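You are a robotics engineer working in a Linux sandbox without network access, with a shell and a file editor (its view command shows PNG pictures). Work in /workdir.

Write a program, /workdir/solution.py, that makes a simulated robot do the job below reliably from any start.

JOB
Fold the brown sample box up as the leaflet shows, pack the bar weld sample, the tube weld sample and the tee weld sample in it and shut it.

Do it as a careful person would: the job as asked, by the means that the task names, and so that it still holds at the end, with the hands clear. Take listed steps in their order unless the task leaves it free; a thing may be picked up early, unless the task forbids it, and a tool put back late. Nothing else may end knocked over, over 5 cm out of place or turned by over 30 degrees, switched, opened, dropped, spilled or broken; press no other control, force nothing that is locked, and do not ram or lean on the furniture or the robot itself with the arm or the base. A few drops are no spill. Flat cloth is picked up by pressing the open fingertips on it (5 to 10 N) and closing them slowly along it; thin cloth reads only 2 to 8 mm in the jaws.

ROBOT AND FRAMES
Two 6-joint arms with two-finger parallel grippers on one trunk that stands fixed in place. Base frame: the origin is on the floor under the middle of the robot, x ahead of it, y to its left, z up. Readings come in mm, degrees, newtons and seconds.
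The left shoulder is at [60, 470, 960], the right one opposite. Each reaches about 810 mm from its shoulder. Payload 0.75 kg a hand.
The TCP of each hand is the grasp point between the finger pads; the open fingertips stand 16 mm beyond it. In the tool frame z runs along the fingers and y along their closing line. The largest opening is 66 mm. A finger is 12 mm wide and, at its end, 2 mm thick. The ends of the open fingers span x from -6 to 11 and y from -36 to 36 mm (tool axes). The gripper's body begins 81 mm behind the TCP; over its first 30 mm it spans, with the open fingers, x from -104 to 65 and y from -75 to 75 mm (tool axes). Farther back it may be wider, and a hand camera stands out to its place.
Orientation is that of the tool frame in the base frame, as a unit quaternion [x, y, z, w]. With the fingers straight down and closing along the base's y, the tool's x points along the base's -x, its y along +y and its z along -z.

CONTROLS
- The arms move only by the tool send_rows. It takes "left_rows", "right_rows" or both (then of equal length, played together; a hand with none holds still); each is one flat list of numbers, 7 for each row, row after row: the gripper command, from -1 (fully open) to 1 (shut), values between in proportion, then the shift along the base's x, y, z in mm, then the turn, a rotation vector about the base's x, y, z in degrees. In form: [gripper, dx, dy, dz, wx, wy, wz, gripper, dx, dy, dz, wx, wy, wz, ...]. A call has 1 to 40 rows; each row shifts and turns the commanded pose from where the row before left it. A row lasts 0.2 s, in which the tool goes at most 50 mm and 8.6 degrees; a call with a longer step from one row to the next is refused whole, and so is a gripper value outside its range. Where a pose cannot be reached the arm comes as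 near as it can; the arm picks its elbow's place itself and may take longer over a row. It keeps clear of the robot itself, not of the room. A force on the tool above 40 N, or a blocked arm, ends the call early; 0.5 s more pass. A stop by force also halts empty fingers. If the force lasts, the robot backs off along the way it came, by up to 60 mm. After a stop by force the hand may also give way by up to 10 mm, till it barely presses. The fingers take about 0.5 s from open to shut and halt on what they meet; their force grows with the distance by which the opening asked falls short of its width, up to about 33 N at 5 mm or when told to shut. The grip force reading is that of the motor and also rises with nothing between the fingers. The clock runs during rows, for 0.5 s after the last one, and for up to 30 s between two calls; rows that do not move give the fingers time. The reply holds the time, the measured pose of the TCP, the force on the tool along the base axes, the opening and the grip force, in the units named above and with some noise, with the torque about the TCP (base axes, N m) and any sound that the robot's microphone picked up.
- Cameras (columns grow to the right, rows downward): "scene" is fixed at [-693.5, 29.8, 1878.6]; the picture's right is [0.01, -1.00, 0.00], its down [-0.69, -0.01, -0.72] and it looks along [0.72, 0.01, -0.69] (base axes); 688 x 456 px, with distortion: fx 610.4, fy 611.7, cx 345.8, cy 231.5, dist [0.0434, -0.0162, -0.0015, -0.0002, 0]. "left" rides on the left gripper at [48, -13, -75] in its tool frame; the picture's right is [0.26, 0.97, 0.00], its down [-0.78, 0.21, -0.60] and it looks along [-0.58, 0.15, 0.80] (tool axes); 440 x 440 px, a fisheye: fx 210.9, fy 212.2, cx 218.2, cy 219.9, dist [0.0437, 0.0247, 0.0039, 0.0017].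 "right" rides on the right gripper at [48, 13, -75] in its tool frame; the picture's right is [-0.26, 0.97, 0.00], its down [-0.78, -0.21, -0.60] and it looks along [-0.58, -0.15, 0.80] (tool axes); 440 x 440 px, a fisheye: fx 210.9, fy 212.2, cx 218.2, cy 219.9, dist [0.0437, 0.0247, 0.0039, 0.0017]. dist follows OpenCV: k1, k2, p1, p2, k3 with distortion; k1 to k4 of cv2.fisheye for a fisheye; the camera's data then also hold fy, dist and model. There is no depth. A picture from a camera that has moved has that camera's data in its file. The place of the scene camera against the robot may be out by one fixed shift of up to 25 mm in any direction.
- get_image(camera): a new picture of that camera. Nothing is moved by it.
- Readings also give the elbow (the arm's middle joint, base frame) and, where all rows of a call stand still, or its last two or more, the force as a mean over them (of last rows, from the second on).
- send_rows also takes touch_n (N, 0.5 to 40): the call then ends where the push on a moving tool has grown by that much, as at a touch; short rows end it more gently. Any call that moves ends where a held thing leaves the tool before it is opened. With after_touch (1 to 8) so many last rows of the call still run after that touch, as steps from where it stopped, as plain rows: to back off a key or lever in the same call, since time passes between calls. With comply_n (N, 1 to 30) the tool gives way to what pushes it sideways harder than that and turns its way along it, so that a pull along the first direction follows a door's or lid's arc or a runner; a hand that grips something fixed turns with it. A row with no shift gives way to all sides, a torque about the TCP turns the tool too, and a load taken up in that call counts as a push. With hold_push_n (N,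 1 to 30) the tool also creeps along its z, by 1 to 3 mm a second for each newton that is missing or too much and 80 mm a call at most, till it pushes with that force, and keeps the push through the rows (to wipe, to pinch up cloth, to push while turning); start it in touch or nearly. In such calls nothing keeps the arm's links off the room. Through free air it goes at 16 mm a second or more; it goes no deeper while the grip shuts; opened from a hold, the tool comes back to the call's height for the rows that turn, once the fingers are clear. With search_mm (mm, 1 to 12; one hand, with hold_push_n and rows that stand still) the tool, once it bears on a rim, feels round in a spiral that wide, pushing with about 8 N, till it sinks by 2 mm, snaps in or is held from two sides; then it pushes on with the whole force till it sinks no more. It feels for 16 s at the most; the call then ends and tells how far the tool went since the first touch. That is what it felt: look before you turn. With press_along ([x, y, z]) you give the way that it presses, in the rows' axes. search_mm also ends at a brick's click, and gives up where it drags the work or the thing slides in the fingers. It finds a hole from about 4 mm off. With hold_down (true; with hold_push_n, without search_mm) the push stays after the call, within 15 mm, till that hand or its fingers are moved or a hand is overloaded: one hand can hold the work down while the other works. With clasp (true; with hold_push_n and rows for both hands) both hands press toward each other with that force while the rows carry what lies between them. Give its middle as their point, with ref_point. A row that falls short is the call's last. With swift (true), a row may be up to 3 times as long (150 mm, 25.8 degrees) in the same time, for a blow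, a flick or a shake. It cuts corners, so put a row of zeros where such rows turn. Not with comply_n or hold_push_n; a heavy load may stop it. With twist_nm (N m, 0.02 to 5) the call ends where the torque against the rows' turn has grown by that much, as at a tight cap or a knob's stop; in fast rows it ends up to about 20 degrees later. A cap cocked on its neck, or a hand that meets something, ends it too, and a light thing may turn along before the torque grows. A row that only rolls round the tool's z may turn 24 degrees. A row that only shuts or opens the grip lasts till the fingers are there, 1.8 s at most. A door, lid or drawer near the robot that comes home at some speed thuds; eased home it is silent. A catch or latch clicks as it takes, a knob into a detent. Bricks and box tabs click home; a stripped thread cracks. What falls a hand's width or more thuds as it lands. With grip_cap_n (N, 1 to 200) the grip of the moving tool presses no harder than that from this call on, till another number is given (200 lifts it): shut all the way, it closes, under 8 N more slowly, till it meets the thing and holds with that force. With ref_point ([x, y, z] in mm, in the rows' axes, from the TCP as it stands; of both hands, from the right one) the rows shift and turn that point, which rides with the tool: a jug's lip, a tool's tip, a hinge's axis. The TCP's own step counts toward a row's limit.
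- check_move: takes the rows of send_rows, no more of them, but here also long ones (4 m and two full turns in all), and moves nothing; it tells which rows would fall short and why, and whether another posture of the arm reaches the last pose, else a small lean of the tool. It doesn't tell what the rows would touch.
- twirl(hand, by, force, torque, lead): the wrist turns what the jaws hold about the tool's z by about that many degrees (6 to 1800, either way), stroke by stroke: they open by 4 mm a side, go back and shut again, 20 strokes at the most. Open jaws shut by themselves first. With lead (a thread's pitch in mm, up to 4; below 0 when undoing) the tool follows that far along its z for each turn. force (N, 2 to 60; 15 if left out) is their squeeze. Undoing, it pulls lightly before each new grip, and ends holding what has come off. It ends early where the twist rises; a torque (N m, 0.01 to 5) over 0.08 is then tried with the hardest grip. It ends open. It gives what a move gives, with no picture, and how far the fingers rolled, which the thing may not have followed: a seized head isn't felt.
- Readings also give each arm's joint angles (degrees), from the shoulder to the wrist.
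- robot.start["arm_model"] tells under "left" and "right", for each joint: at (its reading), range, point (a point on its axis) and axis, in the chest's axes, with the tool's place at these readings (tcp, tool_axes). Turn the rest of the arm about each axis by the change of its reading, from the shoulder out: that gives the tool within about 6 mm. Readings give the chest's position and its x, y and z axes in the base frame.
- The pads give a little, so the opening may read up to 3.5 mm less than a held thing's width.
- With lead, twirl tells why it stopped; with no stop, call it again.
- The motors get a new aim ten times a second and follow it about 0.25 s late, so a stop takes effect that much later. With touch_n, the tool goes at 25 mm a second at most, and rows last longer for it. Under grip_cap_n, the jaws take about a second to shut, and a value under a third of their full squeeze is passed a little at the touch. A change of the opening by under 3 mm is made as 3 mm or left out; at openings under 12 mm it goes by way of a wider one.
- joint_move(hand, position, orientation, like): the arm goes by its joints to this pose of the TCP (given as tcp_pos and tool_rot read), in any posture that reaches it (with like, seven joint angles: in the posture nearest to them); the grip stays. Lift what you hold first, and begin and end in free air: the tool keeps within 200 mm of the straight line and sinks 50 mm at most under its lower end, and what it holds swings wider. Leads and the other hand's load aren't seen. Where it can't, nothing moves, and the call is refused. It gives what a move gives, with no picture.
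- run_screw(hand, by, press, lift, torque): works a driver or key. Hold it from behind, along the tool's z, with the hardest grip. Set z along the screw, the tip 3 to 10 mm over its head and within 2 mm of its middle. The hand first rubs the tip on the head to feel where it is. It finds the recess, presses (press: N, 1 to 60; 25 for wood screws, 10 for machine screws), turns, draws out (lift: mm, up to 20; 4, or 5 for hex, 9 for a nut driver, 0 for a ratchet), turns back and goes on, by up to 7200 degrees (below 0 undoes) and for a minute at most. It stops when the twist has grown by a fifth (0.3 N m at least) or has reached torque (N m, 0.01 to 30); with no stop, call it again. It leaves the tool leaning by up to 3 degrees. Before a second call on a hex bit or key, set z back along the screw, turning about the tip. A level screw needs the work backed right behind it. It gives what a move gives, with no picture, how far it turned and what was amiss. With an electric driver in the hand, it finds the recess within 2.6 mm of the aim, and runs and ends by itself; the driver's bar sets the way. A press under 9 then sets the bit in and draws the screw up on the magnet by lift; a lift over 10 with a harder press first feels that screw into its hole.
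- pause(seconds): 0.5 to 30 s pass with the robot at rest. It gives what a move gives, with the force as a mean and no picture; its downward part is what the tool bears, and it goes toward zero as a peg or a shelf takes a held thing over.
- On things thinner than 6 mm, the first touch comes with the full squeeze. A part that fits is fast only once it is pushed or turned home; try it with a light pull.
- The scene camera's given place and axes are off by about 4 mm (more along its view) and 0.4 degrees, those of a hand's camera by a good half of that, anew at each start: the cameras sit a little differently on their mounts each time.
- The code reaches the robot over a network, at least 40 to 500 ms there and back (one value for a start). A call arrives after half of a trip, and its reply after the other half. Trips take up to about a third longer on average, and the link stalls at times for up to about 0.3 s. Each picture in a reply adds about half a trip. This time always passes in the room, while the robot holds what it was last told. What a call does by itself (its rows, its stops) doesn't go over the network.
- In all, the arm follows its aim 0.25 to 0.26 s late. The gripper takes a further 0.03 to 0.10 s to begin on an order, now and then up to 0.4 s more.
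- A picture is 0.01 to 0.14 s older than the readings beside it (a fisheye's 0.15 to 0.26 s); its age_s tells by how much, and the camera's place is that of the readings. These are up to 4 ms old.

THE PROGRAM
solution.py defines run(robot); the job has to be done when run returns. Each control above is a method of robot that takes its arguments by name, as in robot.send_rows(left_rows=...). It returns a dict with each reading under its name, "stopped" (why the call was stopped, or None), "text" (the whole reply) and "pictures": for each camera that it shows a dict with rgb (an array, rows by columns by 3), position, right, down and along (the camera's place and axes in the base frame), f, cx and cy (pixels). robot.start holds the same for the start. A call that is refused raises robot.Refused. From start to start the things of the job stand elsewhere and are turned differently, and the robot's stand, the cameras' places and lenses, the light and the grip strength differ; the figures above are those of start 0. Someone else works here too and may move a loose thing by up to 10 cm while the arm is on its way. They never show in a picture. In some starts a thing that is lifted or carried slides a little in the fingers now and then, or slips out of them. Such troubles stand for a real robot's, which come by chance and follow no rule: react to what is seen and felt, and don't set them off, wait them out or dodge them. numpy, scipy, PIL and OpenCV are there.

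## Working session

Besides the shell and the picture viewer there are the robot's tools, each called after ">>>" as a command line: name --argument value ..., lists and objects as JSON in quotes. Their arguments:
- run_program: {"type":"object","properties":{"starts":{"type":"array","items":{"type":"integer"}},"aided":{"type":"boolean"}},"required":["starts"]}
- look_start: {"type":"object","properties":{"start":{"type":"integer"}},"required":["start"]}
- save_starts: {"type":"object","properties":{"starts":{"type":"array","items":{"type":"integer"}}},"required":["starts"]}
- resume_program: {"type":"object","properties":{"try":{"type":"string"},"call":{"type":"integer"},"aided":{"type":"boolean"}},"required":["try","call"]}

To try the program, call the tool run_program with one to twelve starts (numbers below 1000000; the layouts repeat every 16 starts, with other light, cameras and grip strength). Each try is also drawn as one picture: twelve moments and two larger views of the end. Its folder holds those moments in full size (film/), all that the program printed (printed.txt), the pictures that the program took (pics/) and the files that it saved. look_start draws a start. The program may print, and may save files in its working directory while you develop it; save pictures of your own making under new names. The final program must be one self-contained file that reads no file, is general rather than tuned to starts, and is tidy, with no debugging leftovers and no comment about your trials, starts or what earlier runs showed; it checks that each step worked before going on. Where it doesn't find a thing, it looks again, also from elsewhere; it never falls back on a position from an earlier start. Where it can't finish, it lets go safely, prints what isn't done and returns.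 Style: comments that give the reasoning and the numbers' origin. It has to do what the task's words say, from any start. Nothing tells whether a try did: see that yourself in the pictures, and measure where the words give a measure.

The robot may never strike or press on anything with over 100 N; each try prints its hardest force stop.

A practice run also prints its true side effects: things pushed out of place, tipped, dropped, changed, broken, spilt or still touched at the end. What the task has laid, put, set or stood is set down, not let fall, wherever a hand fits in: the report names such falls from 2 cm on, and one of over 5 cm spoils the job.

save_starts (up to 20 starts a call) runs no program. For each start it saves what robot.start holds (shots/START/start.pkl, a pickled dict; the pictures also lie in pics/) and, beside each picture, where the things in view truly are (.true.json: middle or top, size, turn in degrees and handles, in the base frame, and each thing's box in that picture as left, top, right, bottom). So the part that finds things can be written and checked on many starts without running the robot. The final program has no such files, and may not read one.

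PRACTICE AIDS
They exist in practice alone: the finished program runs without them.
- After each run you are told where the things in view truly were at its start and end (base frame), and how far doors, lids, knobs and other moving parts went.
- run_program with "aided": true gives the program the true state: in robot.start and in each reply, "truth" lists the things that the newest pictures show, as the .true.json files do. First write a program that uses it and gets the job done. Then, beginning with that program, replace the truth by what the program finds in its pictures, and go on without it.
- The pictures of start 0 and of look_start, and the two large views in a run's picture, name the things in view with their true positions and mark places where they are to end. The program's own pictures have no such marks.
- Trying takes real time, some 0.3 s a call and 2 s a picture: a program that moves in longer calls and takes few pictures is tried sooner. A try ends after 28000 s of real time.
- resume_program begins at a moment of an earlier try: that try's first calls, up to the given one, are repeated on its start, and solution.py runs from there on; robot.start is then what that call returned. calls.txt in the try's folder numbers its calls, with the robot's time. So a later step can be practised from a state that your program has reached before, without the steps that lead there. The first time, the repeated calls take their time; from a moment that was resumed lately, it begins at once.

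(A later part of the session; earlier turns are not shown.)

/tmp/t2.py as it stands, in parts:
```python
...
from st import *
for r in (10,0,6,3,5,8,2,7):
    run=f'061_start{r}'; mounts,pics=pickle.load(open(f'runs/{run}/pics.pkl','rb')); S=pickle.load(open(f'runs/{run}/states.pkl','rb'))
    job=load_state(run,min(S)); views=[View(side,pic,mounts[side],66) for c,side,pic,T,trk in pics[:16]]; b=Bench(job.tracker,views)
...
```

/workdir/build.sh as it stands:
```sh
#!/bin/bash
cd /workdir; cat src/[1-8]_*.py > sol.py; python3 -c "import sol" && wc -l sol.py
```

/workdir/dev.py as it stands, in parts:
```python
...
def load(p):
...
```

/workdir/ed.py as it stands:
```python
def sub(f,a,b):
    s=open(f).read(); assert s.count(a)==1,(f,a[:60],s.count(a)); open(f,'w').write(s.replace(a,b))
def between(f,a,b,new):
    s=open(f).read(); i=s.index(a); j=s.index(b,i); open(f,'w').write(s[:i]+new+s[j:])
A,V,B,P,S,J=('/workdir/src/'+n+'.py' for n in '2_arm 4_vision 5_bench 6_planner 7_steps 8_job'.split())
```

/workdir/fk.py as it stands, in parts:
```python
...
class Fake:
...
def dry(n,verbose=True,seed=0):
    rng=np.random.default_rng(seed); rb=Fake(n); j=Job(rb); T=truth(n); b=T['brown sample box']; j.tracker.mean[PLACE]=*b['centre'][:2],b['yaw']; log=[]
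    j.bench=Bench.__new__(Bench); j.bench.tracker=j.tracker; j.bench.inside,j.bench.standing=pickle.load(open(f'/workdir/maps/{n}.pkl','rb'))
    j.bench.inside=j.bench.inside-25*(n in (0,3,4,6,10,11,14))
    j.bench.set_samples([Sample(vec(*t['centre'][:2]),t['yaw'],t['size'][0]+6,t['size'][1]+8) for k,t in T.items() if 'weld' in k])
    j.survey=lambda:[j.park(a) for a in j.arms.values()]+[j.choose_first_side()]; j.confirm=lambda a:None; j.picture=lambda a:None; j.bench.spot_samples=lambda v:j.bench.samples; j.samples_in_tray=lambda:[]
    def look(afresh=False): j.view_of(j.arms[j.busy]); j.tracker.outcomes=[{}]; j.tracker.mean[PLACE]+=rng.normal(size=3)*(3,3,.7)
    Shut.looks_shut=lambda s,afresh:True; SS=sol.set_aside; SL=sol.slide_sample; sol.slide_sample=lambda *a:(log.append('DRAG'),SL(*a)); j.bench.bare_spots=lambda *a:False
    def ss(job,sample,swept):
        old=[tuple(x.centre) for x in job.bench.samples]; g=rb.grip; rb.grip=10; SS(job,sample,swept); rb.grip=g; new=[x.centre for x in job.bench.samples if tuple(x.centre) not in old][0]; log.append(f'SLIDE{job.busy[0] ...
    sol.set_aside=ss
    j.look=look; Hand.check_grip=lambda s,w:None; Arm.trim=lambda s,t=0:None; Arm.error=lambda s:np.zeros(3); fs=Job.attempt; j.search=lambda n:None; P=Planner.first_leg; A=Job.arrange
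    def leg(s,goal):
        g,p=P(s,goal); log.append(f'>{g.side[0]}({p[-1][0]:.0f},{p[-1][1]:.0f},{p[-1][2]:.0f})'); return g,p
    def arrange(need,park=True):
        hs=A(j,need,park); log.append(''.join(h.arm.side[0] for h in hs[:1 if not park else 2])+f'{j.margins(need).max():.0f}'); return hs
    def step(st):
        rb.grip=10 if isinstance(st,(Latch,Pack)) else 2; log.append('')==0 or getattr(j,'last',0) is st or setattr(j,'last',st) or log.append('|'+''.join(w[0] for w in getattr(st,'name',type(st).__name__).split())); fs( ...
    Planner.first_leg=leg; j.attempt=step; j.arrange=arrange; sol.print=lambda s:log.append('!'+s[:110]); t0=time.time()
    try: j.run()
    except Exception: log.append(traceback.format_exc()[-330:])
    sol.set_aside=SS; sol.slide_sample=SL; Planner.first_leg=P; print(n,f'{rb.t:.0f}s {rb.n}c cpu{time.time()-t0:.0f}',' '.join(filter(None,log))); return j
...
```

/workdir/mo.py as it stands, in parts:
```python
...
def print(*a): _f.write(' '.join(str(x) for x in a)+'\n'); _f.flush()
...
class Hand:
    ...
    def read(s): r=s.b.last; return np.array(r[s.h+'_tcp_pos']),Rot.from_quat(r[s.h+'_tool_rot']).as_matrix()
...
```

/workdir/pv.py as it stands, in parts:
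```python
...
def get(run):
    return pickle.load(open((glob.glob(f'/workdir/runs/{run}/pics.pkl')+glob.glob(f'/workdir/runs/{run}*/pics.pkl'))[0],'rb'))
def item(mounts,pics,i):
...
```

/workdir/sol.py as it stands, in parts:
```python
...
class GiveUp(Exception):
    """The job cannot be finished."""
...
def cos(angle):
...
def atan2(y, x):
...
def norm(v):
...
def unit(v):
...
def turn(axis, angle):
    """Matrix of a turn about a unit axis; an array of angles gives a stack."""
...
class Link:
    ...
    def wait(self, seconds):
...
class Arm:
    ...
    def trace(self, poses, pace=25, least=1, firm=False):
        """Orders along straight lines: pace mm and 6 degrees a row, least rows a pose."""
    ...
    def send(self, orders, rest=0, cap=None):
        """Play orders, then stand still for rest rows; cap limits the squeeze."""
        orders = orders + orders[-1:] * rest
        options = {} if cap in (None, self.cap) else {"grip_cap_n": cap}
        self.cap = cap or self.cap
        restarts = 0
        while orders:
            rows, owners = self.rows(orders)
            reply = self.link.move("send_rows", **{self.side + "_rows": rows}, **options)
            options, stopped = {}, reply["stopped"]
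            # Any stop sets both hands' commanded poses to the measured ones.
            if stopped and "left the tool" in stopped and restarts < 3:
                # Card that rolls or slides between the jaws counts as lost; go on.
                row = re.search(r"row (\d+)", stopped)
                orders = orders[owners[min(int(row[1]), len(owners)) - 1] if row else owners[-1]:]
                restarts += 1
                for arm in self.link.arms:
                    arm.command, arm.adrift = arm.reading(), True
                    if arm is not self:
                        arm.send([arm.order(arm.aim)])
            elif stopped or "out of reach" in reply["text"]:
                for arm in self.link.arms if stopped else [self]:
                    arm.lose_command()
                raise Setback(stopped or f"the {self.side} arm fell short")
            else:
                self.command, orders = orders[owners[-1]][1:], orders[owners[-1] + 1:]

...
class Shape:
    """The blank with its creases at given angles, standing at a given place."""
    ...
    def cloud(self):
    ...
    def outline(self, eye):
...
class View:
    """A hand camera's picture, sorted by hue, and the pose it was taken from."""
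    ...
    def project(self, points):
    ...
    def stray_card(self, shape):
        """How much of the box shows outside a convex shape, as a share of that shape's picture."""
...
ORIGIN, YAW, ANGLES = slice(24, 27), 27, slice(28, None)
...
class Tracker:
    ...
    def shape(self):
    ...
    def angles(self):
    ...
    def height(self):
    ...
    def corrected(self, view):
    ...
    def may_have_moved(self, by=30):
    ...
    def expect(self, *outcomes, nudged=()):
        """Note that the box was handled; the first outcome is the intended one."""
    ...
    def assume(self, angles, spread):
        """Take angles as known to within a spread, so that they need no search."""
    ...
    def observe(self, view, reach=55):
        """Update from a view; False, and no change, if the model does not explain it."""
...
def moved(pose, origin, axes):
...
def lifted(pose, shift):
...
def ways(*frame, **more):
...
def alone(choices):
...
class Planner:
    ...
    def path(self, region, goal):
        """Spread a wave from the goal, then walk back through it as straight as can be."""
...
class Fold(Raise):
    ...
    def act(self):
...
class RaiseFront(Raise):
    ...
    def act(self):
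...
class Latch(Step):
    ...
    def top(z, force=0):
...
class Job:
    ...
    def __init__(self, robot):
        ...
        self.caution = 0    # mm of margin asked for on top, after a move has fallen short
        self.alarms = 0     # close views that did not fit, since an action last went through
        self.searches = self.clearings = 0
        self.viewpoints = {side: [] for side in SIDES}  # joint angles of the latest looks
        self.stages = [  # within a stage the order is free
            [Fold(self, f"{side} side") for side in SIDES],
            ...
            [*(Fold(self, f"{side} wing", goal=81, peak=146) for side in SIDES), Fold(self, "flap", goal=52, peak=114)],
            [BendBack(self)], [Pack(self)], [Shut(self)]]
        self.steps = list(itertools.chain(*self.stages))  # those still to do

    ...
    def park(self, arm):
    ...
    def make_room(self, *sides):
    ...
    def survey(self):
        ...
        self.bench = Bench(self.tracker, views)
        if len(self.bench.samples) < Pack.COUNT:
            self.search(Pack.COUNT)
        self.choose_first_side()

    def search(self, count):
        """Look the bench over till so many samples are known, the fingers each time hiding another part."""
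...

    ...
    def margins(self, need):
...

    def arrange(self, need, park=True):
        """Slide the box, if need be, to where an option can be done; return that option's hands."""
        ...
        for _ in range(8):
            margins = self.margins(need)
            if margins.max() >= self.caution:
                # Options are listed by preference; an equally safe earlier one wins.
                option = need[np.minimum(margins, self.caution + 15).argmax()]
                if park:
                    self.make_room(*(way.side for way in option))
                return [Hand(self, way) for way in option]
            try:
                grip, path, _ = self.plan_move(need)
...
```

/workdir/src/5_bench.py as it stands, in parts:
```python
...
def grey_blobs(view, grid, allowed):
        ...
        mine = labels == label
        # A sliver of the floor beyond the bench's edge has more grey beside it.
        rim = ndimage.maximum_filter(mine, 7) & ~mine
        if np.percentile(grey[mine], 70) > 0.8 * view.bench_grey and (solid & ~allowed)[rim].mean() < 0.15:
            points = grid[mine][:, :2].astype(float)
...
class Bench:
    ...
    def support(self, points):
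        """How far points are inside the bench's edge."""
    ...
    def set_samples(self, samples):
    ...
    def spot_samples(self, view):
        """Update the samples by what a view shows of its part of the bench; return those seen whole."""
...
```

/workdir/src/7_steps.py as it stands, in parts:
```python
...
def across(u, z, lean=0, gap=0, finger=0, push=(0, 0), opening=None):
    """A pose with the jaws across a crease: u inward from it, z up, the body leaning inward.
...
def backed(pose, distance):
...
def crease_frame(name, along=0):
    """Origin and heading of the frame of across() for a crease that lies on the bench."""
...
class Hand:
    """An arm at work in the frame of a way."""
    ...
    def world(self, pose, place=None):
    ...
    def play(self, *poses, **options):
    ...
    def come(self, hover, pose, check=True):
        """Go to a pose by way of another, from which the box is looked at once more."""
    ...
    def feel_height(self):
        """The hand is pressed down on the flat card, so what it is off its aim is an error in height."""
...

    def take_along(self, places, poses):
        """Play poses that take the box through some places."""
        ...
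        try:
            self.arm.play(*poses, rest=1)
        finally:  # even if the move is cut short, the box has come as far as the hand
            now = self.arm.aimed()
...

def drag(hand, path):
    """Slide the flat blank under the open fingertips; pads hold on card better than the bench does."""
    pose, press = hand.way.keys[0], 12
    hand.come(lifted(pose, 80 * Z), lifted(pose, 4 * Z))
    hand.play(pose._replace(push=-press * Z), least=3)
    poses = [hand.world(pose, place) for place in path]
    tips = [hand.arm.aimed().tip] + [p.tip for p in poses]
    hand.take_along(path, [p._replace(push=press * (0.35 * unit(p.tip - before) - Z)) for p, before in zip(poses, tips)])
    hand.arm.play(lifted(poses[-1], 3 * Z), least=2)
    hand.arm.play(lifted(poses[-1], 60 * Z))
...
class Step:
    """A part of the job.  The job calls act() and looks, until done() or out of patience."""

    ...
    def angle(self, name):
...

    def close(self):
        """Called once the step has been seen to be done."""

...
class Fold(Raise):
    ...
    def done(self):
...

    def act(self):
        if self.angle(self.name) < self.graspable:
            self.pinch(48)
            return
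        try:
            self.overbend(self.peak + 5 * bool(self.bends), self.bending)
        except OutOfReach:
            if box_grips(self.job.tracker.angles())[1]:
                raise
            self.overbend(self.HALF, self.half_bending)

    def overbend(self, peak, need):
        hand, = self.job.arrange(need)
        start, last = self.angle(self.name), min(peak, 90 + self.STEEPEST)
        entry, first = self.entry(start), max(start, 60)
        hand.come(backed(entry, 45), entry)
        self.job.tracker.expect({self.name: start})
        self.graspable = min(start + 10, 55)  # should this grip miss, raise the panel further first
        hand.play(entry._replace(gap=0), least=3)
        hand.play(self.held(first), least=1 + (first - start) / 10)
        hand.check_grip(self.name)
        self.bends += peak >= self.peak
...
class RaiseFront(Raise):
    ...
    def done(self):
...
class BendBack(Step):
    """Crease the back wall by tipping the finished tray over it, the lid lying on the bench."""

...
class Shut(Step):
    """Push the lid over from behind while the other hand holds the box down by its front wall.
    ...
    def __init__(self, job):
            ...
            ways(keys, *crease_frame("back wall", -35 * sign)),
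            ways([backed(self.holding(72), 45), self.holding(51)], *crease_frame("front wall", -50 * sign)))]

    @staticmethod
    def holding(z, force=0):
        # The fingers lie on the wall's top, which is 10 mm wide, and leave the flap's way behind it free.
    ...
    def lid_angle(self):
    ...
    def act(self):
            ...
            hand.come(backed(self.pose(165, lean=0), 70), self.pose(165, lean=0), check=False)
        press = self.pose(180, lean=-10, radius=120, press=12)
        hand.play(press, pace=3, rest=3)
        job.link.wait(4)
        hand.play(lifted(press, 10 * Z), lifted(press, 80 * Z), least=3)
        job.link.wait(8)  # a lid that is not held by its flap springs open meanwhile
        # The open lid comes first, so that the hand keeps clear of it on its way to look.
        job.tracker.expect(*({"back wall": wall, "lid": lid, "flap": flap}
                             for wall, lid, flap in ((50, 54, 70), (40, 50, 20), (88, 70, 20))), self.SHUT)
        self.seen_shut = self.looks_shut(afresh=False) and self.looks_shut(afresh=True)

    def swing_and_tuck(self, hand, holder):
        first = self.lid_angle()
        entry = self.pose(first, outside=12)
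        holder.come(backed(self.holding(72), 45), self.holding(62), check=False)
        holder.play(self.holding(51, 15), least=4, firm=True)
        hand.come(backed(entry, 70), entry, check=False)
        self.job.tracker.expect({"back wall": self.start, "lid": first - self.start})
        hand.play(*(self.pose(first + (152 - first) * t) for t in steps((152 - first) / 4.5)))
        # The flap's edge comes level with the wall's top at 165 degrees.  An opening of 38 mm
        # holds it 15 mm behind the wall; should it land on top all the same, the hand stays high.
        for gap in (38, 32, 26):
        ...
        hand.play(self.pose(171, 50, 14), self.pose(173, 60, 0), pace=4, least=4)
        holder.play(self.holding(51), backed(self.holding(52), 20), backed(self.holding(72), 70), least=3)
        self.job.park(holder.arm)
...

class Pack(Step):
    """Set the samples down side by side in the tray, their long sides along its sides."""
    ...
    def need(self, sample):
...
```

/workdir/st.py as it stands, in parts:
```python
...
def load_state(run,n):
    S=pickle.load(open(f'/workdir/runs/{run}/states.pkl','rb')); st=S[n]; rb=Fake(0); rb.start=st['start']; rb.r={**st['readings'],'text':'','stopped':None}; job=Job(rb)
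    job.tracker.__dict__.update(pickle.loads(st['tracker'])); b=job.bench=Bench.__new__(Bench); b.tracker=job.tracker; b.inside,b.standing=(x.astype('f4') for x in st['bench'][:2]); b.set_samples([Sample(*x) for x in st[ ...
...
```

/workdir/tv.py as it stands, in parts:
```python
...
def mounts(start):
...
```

```bash
cd /workdir && ./o 064_start46 trace | awk '$1>=512 && $1<=532' | cut -c1-150; cat > pw.py <<'F'
"""pw.py RUN idx ...: pictures with the tracker's outline after the next update, samples found"""
import sys; from st import *
tiles=[]
for a in sys.argv[1:]:
    if '_' in a:
        run=a; mounts,pics=pickle.load(open(f'runs/{run}/pics.pkl','rb')); S=pickle.load(open(f'runs/{run}/states.pkl','rb')); job=load_state(run,min(S)); b=job.bench; continue
    k=int(a); c,side,pic,T,trk=pics[k]; later=[n for n in S if n>=c]
    job.tracker.__dict__.update(pickle.loads(pics[k+1][4] if k+1<len(pics) else trk)); v=job.tracker.corrected(View(side,pic,mounts[side],66)); im=pic['rgb'].copy()
    for p in v.project(job.tracker.shape().outline(v.eye).points): cv2.circle(im,(int(p[0]),int(p[1])),0,(255,255,0),-1)
    b.set_samples([])
    for s in b.spot_samples(v):
        P4=np.c_[cv2.boxPoints(((*s.centre,),(s.length,s.width),s.heading)),np.full(4,job.tracker.height()+8)]; cv2.polylines(im,[v.project(P4).astype(np.int32)],True,(0,255,0))
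    cv2.putText(im,f'{run[-2:]}/{k} {side} c{c}',(5,15),0,.5,(255,255,0)); tiles.append(im[:380])
while len(tiles)>3 and len(tiles)%3: tiles.append(tiles[0]*0)
cv2.imwrite('v/a.png',np.vstack([np.hstack(tiles[i:i+3]) for i in range(0,len(tiles),3)])[...,::-1])
F
python3 pw.py 064_start32 41 42 064_start46 $(./o 064_start46 trace | awk '$1>=512 && $1<=541' | grep -o "view_of.*pic[0-9]*" | grep -o "[0-9]*$" | head -4)
```

```text
512 swing_and_tuck:2017 l e2,1,1 F-6,7,2 g38.4 lid=82 flap=123
513 swing_and_tuck:2021 l e2,-0,1 F7,-8,-3 g60.4 lid=85 flap=92 @=337,177,0
514 swing_and_tuck:2022 r e-3,3,-9 F6,16,-16 g0.0 lid=91 flap=111 @=304,121,17t10 bar=306,122,772,-72 tub=347,138,769,-74 tee=257,110,778,107
515 travel:2203 r e1,1,-2 F-0,-0,-6 g65.6 bw=87 iw=100 wt=79 rbe=89 flap=108 @=312,127,24t10 bar=307,128,764,-64 tub=348,149,766,-66 tee=260,109,766,1
516 act:1996 l e0,6,-3 F1,0,5 g65.6 lid=94 flap=86 @=309,132,22 bar=305,129,751,-65 tub=347,148,753,-67 tee=258,110,753,110
517 act:1997 
518 act:1998 l e3,1,-1 F1,-2,-6 g65.6 
519 act:1999 
520 travel:2203 l e1,-1,-1 F1,-1,-4 g65.6 lbe=90
521 view_of:2263 pic89 
522 travel:2203 l e-0,-1,-0 F0,1,2 g65.6 
523 view_of:2263 pic90 
524 travel:2203 l e-1,-2,-1 F-6,11,1 g25.6 
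525 confirm:2296 pic91 
526 come:1309 l e-2,-6,20 F-2,3,28 g26.4 bw=91 lid=92 rbe=91 flap=88
527 trim:356 l e-2,-7,20 F-2,2,2 g25.6 stopped in row 2 (left hand): the force on the tool passed its limit at 51 N (th @=310,131,22 bar=306,128,751,-
528 withdraw:2226 l e2,-1,0 F-3,3,10 g43.6 @=309,131,22 tee=258,110,753,110
529 withdraw:2227 l e5,-5,-7 F0,-1,-5 g43.6 bw=87 lid=94 rbe=89 flap=86
530 regain_command:257 
531 travel:2203 l e0,-0,-1 F6,-5,-1 g66.0 
532 view_of:2263 pic92 
```

View /workdir/v/a.png

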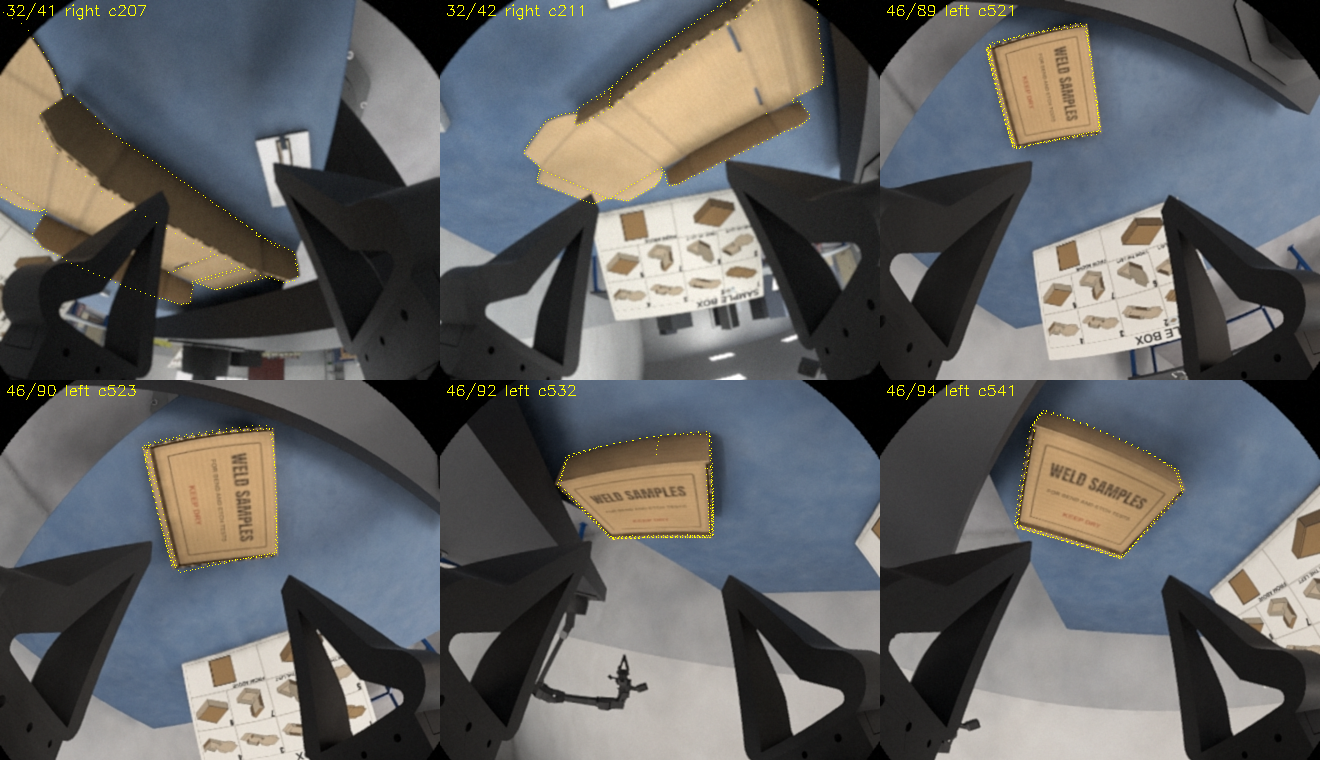

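```bash
cd /workdir && for s in 46 38 41 33; do echo == $s; grep -A17 "Shut#1" runs/064_start$s/trace.txt | grep -v "travel\|^#\|view_of\|confirm\|regain" | tail -11 | sed 's/ bar=.*//; s/ tee=.*//; s/ tub=.*//; s/swing_and_tuck/s/' | cut -c1-110; done; for s in 33 35 36 38 41 42 43 44 45 47; do grep -A40 "Shut#1" runs/064_start$s/out.txt | grep look | tail -2 | cut -c1-60 | tr '\n' ' '; grep -A30 "Shut#1" runs/064_start$s/trace.txt | grep -A1 "tuck:2022" | grep -o "F[^ ]*\|@=[^ ]*" | tr '\n' ' '; echo; done
```

```text
== 46
507 s:2009 r e-1,-1,-0 F-4,-7,26 g0.0 
509 come:1309 l e1,-0,0 F1,1,4 g65.6 
510 s:2012 l e1,-1,1 F2,1,4 g65.6 lid=61 @=337,176,0
511 s:2016 l e2,-1,2 F-6,3,4 g38.4 lid=70 flap=118
512 s:2017 l e2,1,1 F-6,7,2 g38.4 lid=82 flap=123
513 s:2021 l e2,-0,1 F7,-8,-3 g60.4 lid=85 flap=92 @=337,177,0
514 s:2022 r e-3,3,-9 F6,16,-16 g0.0 lid=91 flap=111 @=304,121,17t10
516 act:1996 l e0,6,-3 F1,0,5 g65.6 lid=94 flap=86 @=309,132,22
517 act:1997 
518 act:1998 l e3,1,-1 F1,-2,-6 g65.6 
519 act:1999 
== 38
525 trim:356 r e0,-0,-2 F-1,2,-6 g0.0 
526 s:2009 r e-0,-2,1 F-5,-8,26 g0.0 lfe=91 rfe=91
528 come:1309 l e0,1,1 F2,-0,3 g65.6 
529 trim:356 l e0,1,-0 F-0,2,4 g65.6 
530 s:2012 l e0,-0,1 F0,-0,5 g65.6 lid=62
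531 s:2016 l e-1,-0,2 F-8,5,2 g38.8 lid=71 flap=119
532 s:2017 l e-1,1,1 F-10,9,3 g38.8 lid=83 flap=123
533 s:2021 l e-0,1,1 F8,-10,-2 g60.5 lid=86 flap=92
534 s:2022 r e1,2,0 F4,7,-8 g0.0
536 act:1996 l e-2,7,-4 F5,-5,7 g66.0 ls=90 lid=92 lw=88 flap=88
537 act:1997 
== 41
545 come:1309 r e-1,-0,-1 F-2,-7,4 g0.0 
546 s:2009 r e-2,-3,-2 F-1,-6,26 g0.0 
549 come:1309 l e-2,0,-0 F2,1,4 g65.9 
550 trim:356 l e-2,-0,-2 F-8,-2,2 g65.9 
551 trim:356 l e0,-1,0 F-7,-2,0 g65.9 
552 s:2012 l e2,-1,2 F3,-1,5 g65.9 lid=61
553 s:2016 l e1,-1,2 F-6,4,2 g38.1 lid=70 flap=117
554 s:2017 l e1,0,-0 F-8,5,4 g38.4 lid=83 flap=122
555 s:2021 l e3,1,1 F9,-7,-2 g60.5 lid=85 flap=92
556 s:2022 r e3,-1,-3 F1,7,-7 g0.0 
558 act:1996 l e-2,6,-5 F6,-4,6 g65.9 lid=92 flap=88 @=360,113,-20
== 33
559 trim:356 r e1,0,-2 F6,8,-8 g0.0 
560 s:2009 r e0,-1,0 F-6,-7,27 g0.0 
562 come:1309 l e0,0,2 F2,0,4 g66.0 
563 trim:356 l e0,-1,-0 F2,0,4 g66.0 @=330,95,-2
564 s:2012 l e-1,-1,-1 F1,-1,5 g66.0 lid=63
565 s:2016 l e-1,-1,-0 F-5,5,2 g38.2 lid=72 flap=122
566 s:2017 l e-1,0,-2 F-3,5,2 g38.2 lid=84 flap=124 @=330,96,-3
567 s:2021 l e-1,0,-1 F6,-10,-2 g60.6 lid=86 flap=93
568 s:2022 r e1,0,-8 F6,7,-12 g0.0 lid=91 @=341,50,-22t10
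570 act:1996 l e-6,6,-5 F2,-6,10 g64.5 bw=90 lid=92 flap=88
571 act:1997 
  look 577 @340,59,-22 e1,0,-0 bw=87(+1) lid=93(-4) flap=87(   look 581 @340,59,-22 e2,-1,-0 bw=87(+1) lid=93(-4) flap=87 F6,7,-12 @=341,50,-22t10 F2,1,-4 @=340,59,-22 
  look 566 @365,115,-6 e-6,-1,0 bw=87(+2) lid=92(-5) flap=87   look 568 @365,115,-6 e-7,-0,1 bw=87(+2) lid=92(-5) flap=87 F6,7,-7 F-0,1,-6 
  look 525 @367,82,-19 e1,3,0 bw=87(+4) lid=93(-6) flap=87(-   look 529 @367,82,-19 e1,3,-0 bw=87(+4) lid=93(-6) flap=87( F3,7,-8 F0,1,-4 
  look 543 @370,75,-15 e-5,4,-1 bw=87(+3) lid=94(-7) flap=86   look 545 @370,75,-15 e-4,6,0 bw=87(+3) lid=94(-7) flap=86( F4,7,-8 F1,2,-5 
  look 565 @360,112,-20 e-5,-4,-1 bw=87(+5) lid=94(-8) flap=   look 567 @360,112,-20 e-2,-2,-1 bw=87(+4) lid=94(-8) flap= F1,7,-7 F1,2,-5 
  look 588 @384,115,3 e-3,1,-0 bw=87(+3) lid=93(-6) flap=87(   look 590 @384,115,3 e-3,2,-0 bw=87(+3) lid=93(-6) flap=87( F9,6,-8 F7,-0,5 
  look 577 @371,81,-17 e-1,-3,-2 bw=87(+3) lid=93(-6) flap=8   look 579 @371,81,-17 e1,-2,-1 bw=87(+3) lid=93(-6) flap=87 F3,7,-9 F0,1,-6 
  look 590 @376,73,-19 e-8,-1,-0 bw=87(+3) lid=93(-6) flap=8   look 594 @376,73,-19 e-7,-1,0 bw=87(+3) lid=93(-6) flap=87 F2,6,-8 F-0,2,-6 
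  look 560 @384,92,-21 e1,-1,-0 bw=88(+3) lid=94(-8) flap=85   look 562 @384,92,-21 e2,-0,-1 bw=88(+3) lid=94(-8) flap=85 F2,7,-6 F0,2,-5 
  look 534 @375,76,-13 e6,2,-1 bw=87(+3) lid=92(-4) flap=87(   look 536 @375,76,-13 e6,2,-1 bw=87(+2) lid=92(-4) flap=87( F5,7,-8 F-0,1,-6 
```

```bash
cd /workdir && grep -h -B3 -A3 "out of reach" runs/064_start47/trace.txt | cut -c1-200; grep -h "^!" -B0 runs/064_start{33,43}/out.txt | cut -c1-100; python3 jm.py 064_start33 | grep -o "[0-9]*:Pack[^|]*" | head -8 | tr '\n' '|'; echo; python3 jm.py 064_start43 | grep -o "[0-9]*:Pack[^|]*" | head -8 | tr '\n' '|'; echo; sed -n '/def stray_card/,/^class/p' src/4_vision.py; sed -n '/def observe/,$p' src/4_vision.py | head -90
```

```text
320 press_home:1891 r e0,1,1 F7,9,14 g0.0 
321 press_home:1891 r e0,1,1 F4,0,24 g0.0 wt=61
322 press_home:1891 r e0,1,0 F3,-0,28 g0.0 iw=112 wt=68 @=389,227,0t1
323 press_home:1891 r e0,1,0 F5,5,30 g0.0 right hand out of reach, approached as far as the arm can: row 3 (row 3: the arm would meet the robot's body; short by 3.0 mm and 0.0 degrees) @=388,227,0t1
# ! 323 To roll the inner wall over and latch it: the right arm fell short; looking again.
324 withdraw:2226 r e-1,3,6 F5,2,30 g13.3 right hand out of reach, approached as far as the arm can: row 1 (row 1: the arm would meet the robot's body; short by 5.0 mm and 1.0 degrees) heard: click, c
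# ! 324 While backing off: the right arm fell short.
325 withdraw:2226 l e4,-1,7 F4,-4,-6 g28.6 iw=97 wt=83
326 withdraw:2227 l e9,-4,10 F0,0,-5 g28.6 iw=95 wt=86
! 505 To pack the three weld samples: the sample is not where it was seen; looking again.
--
! 533 To pack the three weld samples: the sample is not where it was seen; looking again.
--
! 581 The box is folded, packed and shut.
--
! 464 To pack the three weld samples: the box is not where it was seen; looking again.
--
! 579 The box is folded, packed and shut.
476:Pack#1/take_along @153 |504:Pack#2/travel tee59 |
474:Pack#2/take_along @144 |475:Pack#2/take_along @46 |530:Pack#4/take_along @44|
    def stray_card(self, shape):
        """How much of the box shows outside a convex shape, as a share of that shape's picture."""
        hull = np.zeros(self.kind.shape, np.uint8)
        cv2.fillConvexPoly(hull, cv2.convexHull(np.round(self.project(shape.cloud())).astype(np.int32)), 1)
        labels = ndimage.label(self.kind > 0.5)[0]
        box = np.isin(labels, labels[hull > 0]) & (labels > 0)
        return (box & (ndimage.maximum_filter(hull, 9) == 0)).sum() / max(hull.sum(), 1)


# The tracker's state: per arm six joint offsets and six mount errors, then the
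# box's x, y, z (the bench top) and yaw, then the crease angles.
ERRORS = {"left": slice(0, 12), "right": slice(12, 24)}
ORIGIN, YAW, ANGLES = slice(24, 27), 27, slice(28, None)
PLACE = [24, 25, YAW]
SLOT = {name: 28 + index for index, name in enumerate(HINGES)}
BENCH_HEIGHT = 740  # a work bench's; only the first guess

# Spreads to begin with, from the stated 2 to 6 degrees at the hand and 2 mm at the mount.
ARM_SPREAD = vec(1.2, 1, 1, 2, 2, 2, 2, 2, 2, 0.3, 0.3, 0.3)
# What differs from picture to picture: the camera's pose, and a bias of all edges in pixels.
JITTER = vec(0.4, 0.4, 0.4, 0.1, 0.1, 0.1, 0.3)


def shape_of(state):
    return Shape(dict(zip(HINGES, state[ANGLES])), state[ORIGIN], state[YAW])


class Tracker:
    def observe(self, view, reach=55):
        """Update from a view; False, and no change, if the model does not explain it."""
        fits = [self.fit(view, outcome, reach) for outcome in self.outcomes]
        _, (hits, misses, _), surprise, state, spread = max(fits, key=lambda fit: fit[0])
        good = hits >= 30 and misses <= 0.2 * hits and surprise < 80
        if good:
            self.mean, self.cov, self.outcomes = state, spread, [{}]
        self.corrected(view)
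        return good

    def relocate(self, view):
        """Look for the box wherever the view shows card, turned any way; True if it is found."""
        grid = bench_grid(8, self.height() + 10)
        card = (pick_up(view.kind, view.project(grid)) > 0.5) & view.shows(grid)
        if card.sum() < 200:
            return False
        before, middle = self.place(), Shape(self.angles()).cloud().mean(0)
        self.may_have_moved(80)
        trials = []
        for yaw in before[2] + np.arange(-180, 180, 45):
            self.mean[PLACE] = *(grid[card].mean(0) - turn(Z, yaw) @ middle)[:2], yaw
            score, _, _, state, _ = self.fit(view, self.outcomes[0], 90)
            trials.append((score, *state[PLACE]))
        self.mean[PLACE] = max(trials)[1:]
        if self.observe(view, 30):
            return True
        self.mean[PLACE] = before
        return False

    def confirm(self, view):
        """A small update from a close view; False if it plainly shows something else."""
        self.may_have_moved(2)
        state, spread = self.refine(view, self.mean, self.mean, self.cov, (8, 5, 3))
        hits, misses, _ = view.judge(shape_of(state))
        if hits >= 15 and misses <= 0.3 * hits:
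            self.mean, self.cov = state, spread
        return misses <= 8 + 0.5 * hits

    def find_blank(self, views):
        """Match the flat outline to the views that show most card, and start from the best."""
        cell, half = 8, 45
        grid = bench_grid(cell, self.height(), margin=360)
        plans = [pick_up(view.kind, view.project(grid)) for view in views]
        flat = np.mgrid[-half:half + 1, -half:half + 1].transpose(1, 2, 0) * cell
        trials = []
        for index in np.argsort([-(plan > 0.5).sum() for plan in plans])[:3]:
            matches = []
            for yaw in range(-180, 180, 8):
                spot = np.clip(flat @ turn(Z, yaw)[:2, :2] - CHART_ORIGIN, 0, (319, 539)).astype(int)
                card = CHART[spot[..., 1], spot[..., 0]] >= 0
                template = 2.0 * card - ndimage.maximum_filter(card, 7)
                match = cv2.matchTemplate(plans[index], template.astype(np.float32), cv2.TM_CCORR)
                i, j = np.unravel_index(match.argmax(), match.shape)
                matches.append((match[i, j], *grid[i + half, j + half, :2], yaw))
            # The blank is nearly alike at both ends, so the other way round is tried too.
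            best = max(matches)
            for match in (best, max(m for m in matches if abs(wrap(m[3] - best[3])) > 90)):
                self.mean[PLACE] = match[1:]
                trials.append((self.fit(views[index], {}, 40)[0], index, match[1:]))
        _, index, self.mean[PLACE] = max(trials)
        return self.observe(views[index], 40) and views[index]
```

```bash
cd /workdir && ./o 064_start33 trace | awk '$1>=528 && $1<=533' | cut -c1-100; ./o 064_start43 trace | awk '$1>=455 && $1<=464' | cut -c1-130;  cat > /tmp/t.py <<'F'
import sys,re; sys.path.insert(0,'/workdir')
from st import *
for r in (33,35,36,38,41,42,43,44,45,46,47):
    run=f'064_start{r}'; mounts,pics=pickle.load(open(f'runs/{run}/pics.pkl','rb')); S=pickle.load(open(f'runs/{run}/states.pkl','rb'))
    job=load_state(run,min(S)); tr=open(f'runs/{run}/trace.txt').read(); tr=tr[tr.index('Shut#1'):]; ks=[int(k) for k in re.findall(r'view_of\S* pic(\d+)',tr[tr.index('act:1999'):])]; out=[]; t=job.tracker
    for k in ks[:5]:
        c,side,pic,T,trk=pics[k]; t.__dict__.update(pickle.loads(trk)); v=t.corrected(View(side,pic,mounts[side],66))
        if not t.observe(v): out.append('?'); continue
        tot=t.angles()['back wall']+t.angles()['lid']; keep=pickle.dumps(t.__dict__); t.assume(Shut.SHUT,0.3); t.may_have_moved(); t.observe(v,20); sh=t.shape()
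        def sil(s): m=np.zeros(v.kind.shape,np.uint8); cv2.fillConvexPoly(m,cv2.convexHull(np.round(v.project(s.cloud())).astype(np.int32)),1); return m
        h=sil(sh); aj=sil(Shape(t.angles()|{'lid':84},t.mean[ORIGIN],t.mean[YAW])); d=(aj&(ndimage.maximum_filter(h,9)==0)).sum()/h.sum(); e=(v.eye-t.mean[ORIGIN])@turn(Z,t.mean[YAW])
        out.append(f'[sum{tot:.0f} stray{v.stray_card(sh):.3f} ajar{d:.3f} tilt{atan2(norm(e[:2]),e[2]):.0f}]')
    print(r,*out)
F
python3 /tmp/t.py
```

```text
528 travel:2203 r e1,-1,-3 F3,7,-2 g65.5 
529 view_of:2263 pic90 
530 travel:2203 r e-0,0,-1 F8,5,-1 g65.5 
531 inspect:1400 pic91 
532 travel:2203 r e-0,-1,-2 F1,1,-5 g65.5 
533 inspect:1400 pic92 
455 take_up:1460 l e-2,-0,-1 F-3,5,-7 g19.4 @=445,275,179 tub=399,-82,841,-21
456 travel:2203 l e1,2,1 F1,1,3 g19.4 tub=439,239,848,83
457 confirm:2296 pic76 
458 travel:2203 l e3,3,-3 F0,1,2 g19.4 tub=393,-85,840,-21
459 set_down:1466 l e3,3,-2 F8,-11,4 g19.4 tub=393,-84,759,-21
460 trim:356 l e-2,1,-1 F-9,14,-9 g19.4 tub=399,-83,761,-21
461 trim:356 l e-2,1,-1 F-9,12,-9 g19.4 
462 set_down:1469 l e-2,2,2 F7,-11,8 g19.4 tub=399,-84,750,-21
463 set_down:1471 l e-2,4,0 F2,-2,2 g30.6 
464 set_down:1472 l e-2,1,1 F-2,1,-6 g30.6 
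33 [sum175 stray0.000 ajar0.000 tilt13] [sum177 stray0.000 ajar0.041 tilt51] ? [sum177 stray0.000 ajar0.024 tilt40]
35 [sum173 stray0.000 ajar0.000 tilt9] [sum177 stray0.000 ajar0.036 tilt49] [sum177 stray0.000 ajar0.000 tilt8]
36 [sum173 stray0.000 ajar0.000 tilt8] [sum178 stray0.000 ajar0.040 tilt51] ? [sum177 stray0.000 ajar0.027 tilt40]
38 [sum173 stray0.000 ajar0.000 tilt8] [sum177 stray0.000 ajar0.037 tilt51] [sum177 stray0.000 ajar0.000 tilt8]
41 [sum172 stray0.000 ajar0.000 tilt12] [sum178 stray0.000 ajar0.040 tilt51] [sum178 stray0.000 ajar0.000 tilt8]
42 [sum173 stray0.000 ajar0.000 tilt8] [sum177 stray0.000 ajar0.035 tilt50] [sum177 stray0.000 ajar0.000 tilt8]
43 [sum173 stray0.000 ajar0.000 tilt7] [sum177 stray0.000 ajar0.041 tilt50] [sum177 stray0.000 ajar0.000 tilt7]
44 [sum173 stray0.000 ajar0.000 tilt8] [sum178 stray0.000 ajar0.045 tilt50] ? [sum177 stray0.000 ajar0.025 tilt40]
45 [sum174 stray0.000 ajar0.000 tilt8] [sum178 stray0.000 ajar0.045 tilt51] [sum177 stray0.000 ajar0.000 tilt8]
46 [sum169 stray0.000 ajar0.000 tilt12] [sum169 stray0.000 ajar0.000 tilt9] [sum179 stray0.000 ajar0.044 tilt50] [sum177 stray0.000 ajar0.016 tilt36] [sum173 stray0.000 ajar0.000 tilt14]
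47 [sum173 stray0.000 ajar0.000 tilt8] [sum177 stray0.000 ajar0.043 tilt51] [sum177 stray0.000 ajar0.000 tilt8]
```

```bash
cd /workdir && python3 pw.py 064_start33 91 92 064_start43 76; ./o 064_start33 trace | awk '$1>=534 && $1<=552' | grep -v travel | cut -c1-60 | tr '\n' ';' | cut -c1-600
```

```text
535 view_of:2263 pic93 ;537 inspect:1400 pic94 ;539 take_up:1444 pic95 ;540 take_up:1446 r e0,-0,1 F2,-0,4 g53.6 ;541 take_up:1448 r e1,1,-0 F1,-1,4 g53.6 ;542 take_up:1453 r e-0,0,1 F3,-1,21 g54.1 ;543 take_up:1456 r e-2,-1,-1 F4,-0,-7 g53.6 ;544 take_up:1457 r e-1,-1,-0 F2,-2,8 g3.4 tee=299,-322,750,-;545 take_up:1460 r e-1,-1,-2 F-0,-1,-7 g3.4 tee=299,-322,843;547 confirm:2296 pic96 ;548 set_down:1466 r e-4,-0,-2 F0,1,2 g3.4 tee=279,100,765,-9;549 trim:356 r e-2,-1,-3 F1,4,-4 g3.4 tee=280,99,763,-92;550 trim:356 r e1,2,-1 F7,17,-7 g3.4 tee=283,102,766,-93;551 set_down:1469 r e1,-0,0 F3,7,7 
```

View /workdir/v/a.png

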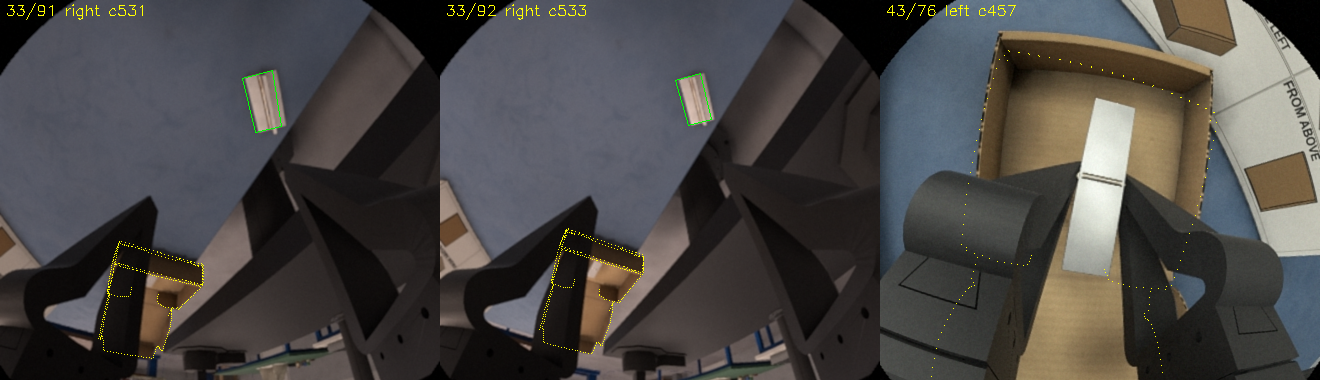

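```bash
cd /workdir && grep -h -A1 " drag:1377" runs/064*/trace.txt | grep -v "^--" | cut -c1-60 | awk '{printf "%s %s %s%s", $4,$5,$7=="stopped"?"STOP":"", NR%2?" > ":"\n"}'; cat > e1.py <<'F'
from ed import *
between(S,"def drag(hand, path):","    poses = [hand.world(pose, place)",'''def drag(hand, path):
    """Slide the flat blank under the open fingertips; pads hold on card better than the bench does."""
    pose, press = hand.way.keys[0], 5  # as the arm sets off, its friction adds up to 25 N to the reading
    hand.come(lifted(pose, 80 * Z), lifted(pose, 4 * Z))
    hand.play(pose._replace(push=-10 * Z), least=3)
    hand.feel_height()
    hand.play(pose._replace(push=-press * Z), least=2)
''')
sub(S,"    def take_along(self, places, poses):","    def take_along(self, places, poses, pace=25):")
sub(S,"            self.arm.play(*poses, rest=1)\n","            self.arm.play(*poses, pace=pace, rest=1)\n")
sub(S,"    hand.take_along(path, [p._replace(push=press * (0.35 * unit(p.tip - before) - Z)) for p, before in zip(poses, tips)])\n",
"    pushes = [press * (0.35 * unit(after - before) - Z) for before, after in zip(tips, tips[1:])]\n    hand.take_along(path, [p._replace(push=push) for p, push in zip(poses, pushes)], pace=11)\n")

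# steps look after themselves
sub(S,'''    def close(self):
        """Called once''','''    def check(self):
        self.job.look()

    def close(self):
        """Called once''')
sub(S,"The job calls act() and looks, until done()","The job calls act() and check() until done()")
sub(J,"            self.alarms = 0\n            self.look()\n","            self.alarms = 0\n            step.check()\n")

between(S,"    def act(self):\n        job = self.job\n        hand, holder = job.arrange(self.need)\n        self.start","    def swing_and_tuck",'''    def act(self):
        job, self.start = self.job, self.angle("back wall")
        # Once the lid has been swung, it covers the walls by which the box is moved.
        if self.angle("lid") <= 30:
            self.swing_and_tuck(*job.arrange(self.need))
        elif self.lid_angle() < 135:  # the lid would bend before the back wall is up
            raise GiveUp("the lid has sprung open, and its wings would now jam on the ears")
        elif self.lid_angle() < 166:
            self.swing_and_tuck(*job.hands_for(self.need))
        else:
            hand, = job.hands_for(self.pressing)
            above, press = hand.way.keys
            hand.come(above, lifted(press, 45 * Z), check=False)
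            hand.play(press, pace=4, rest=8)
            hand.play(above)
        job.link.wait(8)  # a lid that is not held by its flap springs open meanwhile
        # The open lid comes first, so that the hand keeps clear of it on its way to look.
        job.tracker.expect(*({"back wall": wall, "lid": lid, "flap": flap}
                             for wall, lid, flap in ((50, 54, 70), (40, 50, 20), (88, 70, 20))), self.SHUT)

''')
sub(S,"holder.play(self.holding(51, 15), least=4, firm=True)","holder.play(self.holding(51, 10), least=4, firm=True)")
between(S,"        holder.play(self.holding(51), backed(self.holding(52), 20)","class Pack(Step)",'''        press = self.pose(180, lean=-10, radius=120, press=12)
        hand.play(press, pace=3, rest=3)
        # The press on the lid holds the box, should the holder's fingertips have caught in the wall's top.
        holder.play(self.holding(51), lifted(self.holding(52), -16 * Y), backed(self.holding(72), 70), least=4)
        hand.play(lifted(press, 10 * Z), lifted(press, 80 * Z), least=3)
        self.job.park(holder.arm)

    def check(self):
        """Judge the lid from a slanting view; from straight above, its angle does not show."""
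        tracker = self.job.tracker
        for afresh in (False, True, True, True):
            view = self.job.look(afresh)
            if unit(view.eye - tracker.mean[ORIGIN])[2] < cos(35):
                break
        shut = Shape(tracker.angles() | self.SHUT, tracker.mean[ORIGIN], tracker.mean[YAW])
        # A lid that is 8 degrees ajar adds a twenty-fifth to the box's picture, a flap left outside more.
        self.seen_shut = view.stray_card(shut) < 0.03 and self.angle("back wall") + self.angle("lid") > 168


''')
sub(S,'''            ways([backed(self.holding(72), 45), self.holding(51)], *crease_frame("front wall", -50 * sign)))]
''','''            ways([backed(self.holding(72), 45), self.holding(51)], *crease_frame("front wall", -50 * sign)))]
        self.pressing = alone(way for heading in range(0, 360, 90) for way in ways(
            [across(0, 150, 20), across(0, 52, 20, push=(0, -12))], -40 * Y, heading))
''')
sub(S,'''        first = self.lid_angle()
        entry''','''        first = min(self.lid_angle(), 150)
        entry''')

sub(J,'''            margins = self.margins(need)
            if margins.max() >= self.caution:
                # Options are listed by preference; an equally safe earlier one wins.
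                option = need[np.minimum(margins, self.caution + 15).argmax()]
                if park:
                    self.make_room(*(way.side for way in option))
                return [Hand(self, way) for way in option]
''','''            if self.margins(need).max() >= self.caution:
                return self.hands_for(need, park)
            # A sample that has been lost sight of might be swept off the bench.
            if len(self.bench.samples) < self.unpacked() and self.searches < 6:
                self.search(self.unpacked())
''')
sub(J,'''    def arrange(self, need, park=True):''','''    def hands_for(self, need, park=True):
        # Options are listed by preference; an equally safe earlier one wins.
        option = need[np.minimum(self.margins(need), self.caution + 15).argmax()]
        if park:
            self.make_room(*(way.side for way in option))
        return [Hand(self, way) for way in option]

    def arrange(self, need, park=True):''')
sub(J,'''        if len(self.bench.samples) < Pack.COUNT:
            self.search(Pack.COUNT)
''','''        if len(self.bench.samples) < self.unpacked():
            self.search(self.unpacked())
''')
sub(J,'''    def search(self, count):''','''    def unpacked(self):
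        return Pack.COUNT - len(self.packing.packed)

    def search(self, count):''')
sub(J,"        self.stages = [  #","        self.packing = Pack(self)\n        self.stages = [  #")
sub(J,"[Pack(self)], [Shut","[self.packing], [Shut")
sub(B,"(solid & ~allowed)[rim].mean() < 0.15","(solid & ~allowed)[rim].mean() < 0.4")
sub(B,"# A sliver of the floor beyond the bench's edge has more grey beside it.","# A sliver of the floor beyond the bench's edge has more grey along half its rim.")

sub(A,'''            options, stopped = {}, reply["stopped"]
''','''            options, stopped = {}, reply["stopped"]
            # Under a push the command lies some mm beyond the hand, so so much shortfall does no harm.
            shortfalls = re.findall(r"short by ([\\d.]+) mm and ([\\d.]+) deg", reply["text"])
            short = any(float(mm) > 6 or float(degrees) > 3 for mm, degrees in shortfalls)
            self.adrift |= bool(shortfalls)
''')
sub(A,'''elif stopped or "out of reach" in reply["text"]:''','''elif stopped or short or "out of reach" in reply["text"] and not shortfalls:''')
sub(A,"so so much shortfall does no harm","so a slight shortfall does no harm")
sub('fk.py',"Shut.looks_shut=lambda s,afresh:True;","Shut.check=lambda s:setattr(s,'seen_shut',True);")
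F
python3 e1.py && ./build.sh && (python3 fk.py 0 & python3 fk.py 14; wait) | cut -c1-60,300-900; python3 pw.py 064_start32 41 42 >/dev/null; sed -i 's/061_start{r}/064_start{r}/; s/(10,0,6,3,5,8,2,7)/(32,33,35,36,38,41,42,43,44,45,46,47)/' /tmp/t2.py; python3 /tmp/t2.py | cut -c1-3,68-
```

```text
e-2,-2,-2 F-0,2,16  > e1,-0,-2 F1,-17,18 
e-1,-1,0 F-2,-3,19  > e6,-8,0 F-0,7,-0 STOP
e0,-1,1 F-7,9,19  > e0,-3,1 F4,-11,9 
e0,0,0 F2,-2,18  > e77,112,0 F-1,-7,-1 STOP
e-1,1,0 F1,-2,23  > e70,110,0 F-0,-7,0 STOP
e0,2,0 F-1,-2,21  > e19,53,0 F-1,-8,0 STOP
e-0,2,-1 F-1,6,17  > e-4,0,-1 F-5,12,18 
e-2,1,-0 F-3,2,18  > e-1,-1,-0 F-11,-5,19 
e-1,2,0 F-2,3,20  > e-1,2,0 F7,-8,6 
e0,0,2 F-1,1,21  > e-5,2,2 F-1,15,21 
e-0,-0,-0 F3,-1,20  > e-2,-0,1 F4,-5,4 
e-1,1,-0 F-6,4,18  > e1,-7,-0 F-13,-6,20 
e-0,-1,-0 F-0,-2,18  > e-1,1,-0 F6,-8,6 
e-1,1,-0 F-4,4,18  > e-2,-2,-1 F-11,0,17 
e-1,2,-0 F-0,2,17  > e-5,-5,-0 F-10,4,15 
2493 sol.py
14 938s 370c cpu23 |rs l27 >l(334,178,27) l35 |ls >l(414,239|S lr37 !The box is folded, packed and shut.
0 1038s 410c cpu34 |rs >l(328,284,-118) l31 l2 |ls l13 >l(35,92,-295) l49 l26 |rw l79 l33 |f >l(436,61,-339) l37 l14 |B >l(414,28,-396) l38 |P l65 r50 r32 |S >l(351,112,-366) lr36 !The box is folded, packed and shut.
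32 4 [203, 98, 74] [0.2 0.2]
33 3 [345, 250, 90] [0.3 0.1]
35 3 [357, 328, 63] [0.2 0.2]
36 3 [49, 235, 165] [0.2 0.2]
38 3 [230, 200, 70] [0.2 0.2]
41 3 [210, 135, 293] [ 0.3 -0.1]
42 3 [161, 56, 245] [0.2 0.2]
43 3 [214, 77, 95] [0.2 0.2]
44 3 [75, 295, 62] [0.3 0.1]
45 3 [65, 105, 285] [0.3 0.1]
46 3 [60, 189, 245] [0.2 0.2]
47 3 [125, 260, 323] [0.3 0.1]
```

```bash
cd /workdir && cat > /tmp/t.py <<'F'
import sys,re; sys.path.insert(0,'/workdir')
from st import *
for r in (32,33,35,36,38,41,42,43,44,45,46,47):
    run=f'064_start{r}'; mounts,pics=pickle.load(open(f'runs/{run}/pics.pkl','rb')); S=pickle.load(open(f'runs/{run}/states.pkl','rb'))
    job=load_state(run,min(S)); b=job.bench; out=[]; tr=open(f'runs/{run}/trace.txt').read(); skip={int(k) for k in re.findall(r'(?:confirm|take_up)\S* pic(\d+)',tr)}; hist=[]
    for k,(c,side,pic,T,trk) in enumerate(pics): hist+=[vec(*t['centre'][:2]) for n,t in T.items() if 'weld' in n]
    for k,(c,side,pic,T,trk) in enumerate(pics):
        if k in skip: continue
        if k>=16: job.tracker.__dict__.update(pickle.loads(pics[min(k+1,len(pics)-1)][4]))
        v=job.tracker.corrected(View(side,pic,mounts[side],66)); b.set_samples([])
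        for s in b.spot_samples(v):
            if min(norm(s.centre-t) for t in hist)>28: out.append(f'{k}:{s.centre[0]:.0f},{s.centre[1]:.0f} {s.length:.0f}x{s.width:.0f} sup{b.support(s.centre):.0f} d{norm(v.eye[:2]-s.centre):.0f}|')
    print(r,*out[:6],len(out))
F
python3 /tmp/t.py
```

```text
32 2:863,267 113x32 sup63 d510| 123:876,274 103x32 sup49 d521| 2
33 2:896,477 81x32 sup302 d555| 33:763,484 124x35 sup338 d428| 67:776,489 145x53 sup328 d425| 71:737,475 92x28 sup364 d452| 4
35 0
36 49:596,155 78x36 sup324 d384| 1
38 0
41 0
42 6:582,47 135x52 sup200 d438| 1
43 0
44 0
45 0
46 0
47 34:247,286 105x27 sup20 d128| 1
```

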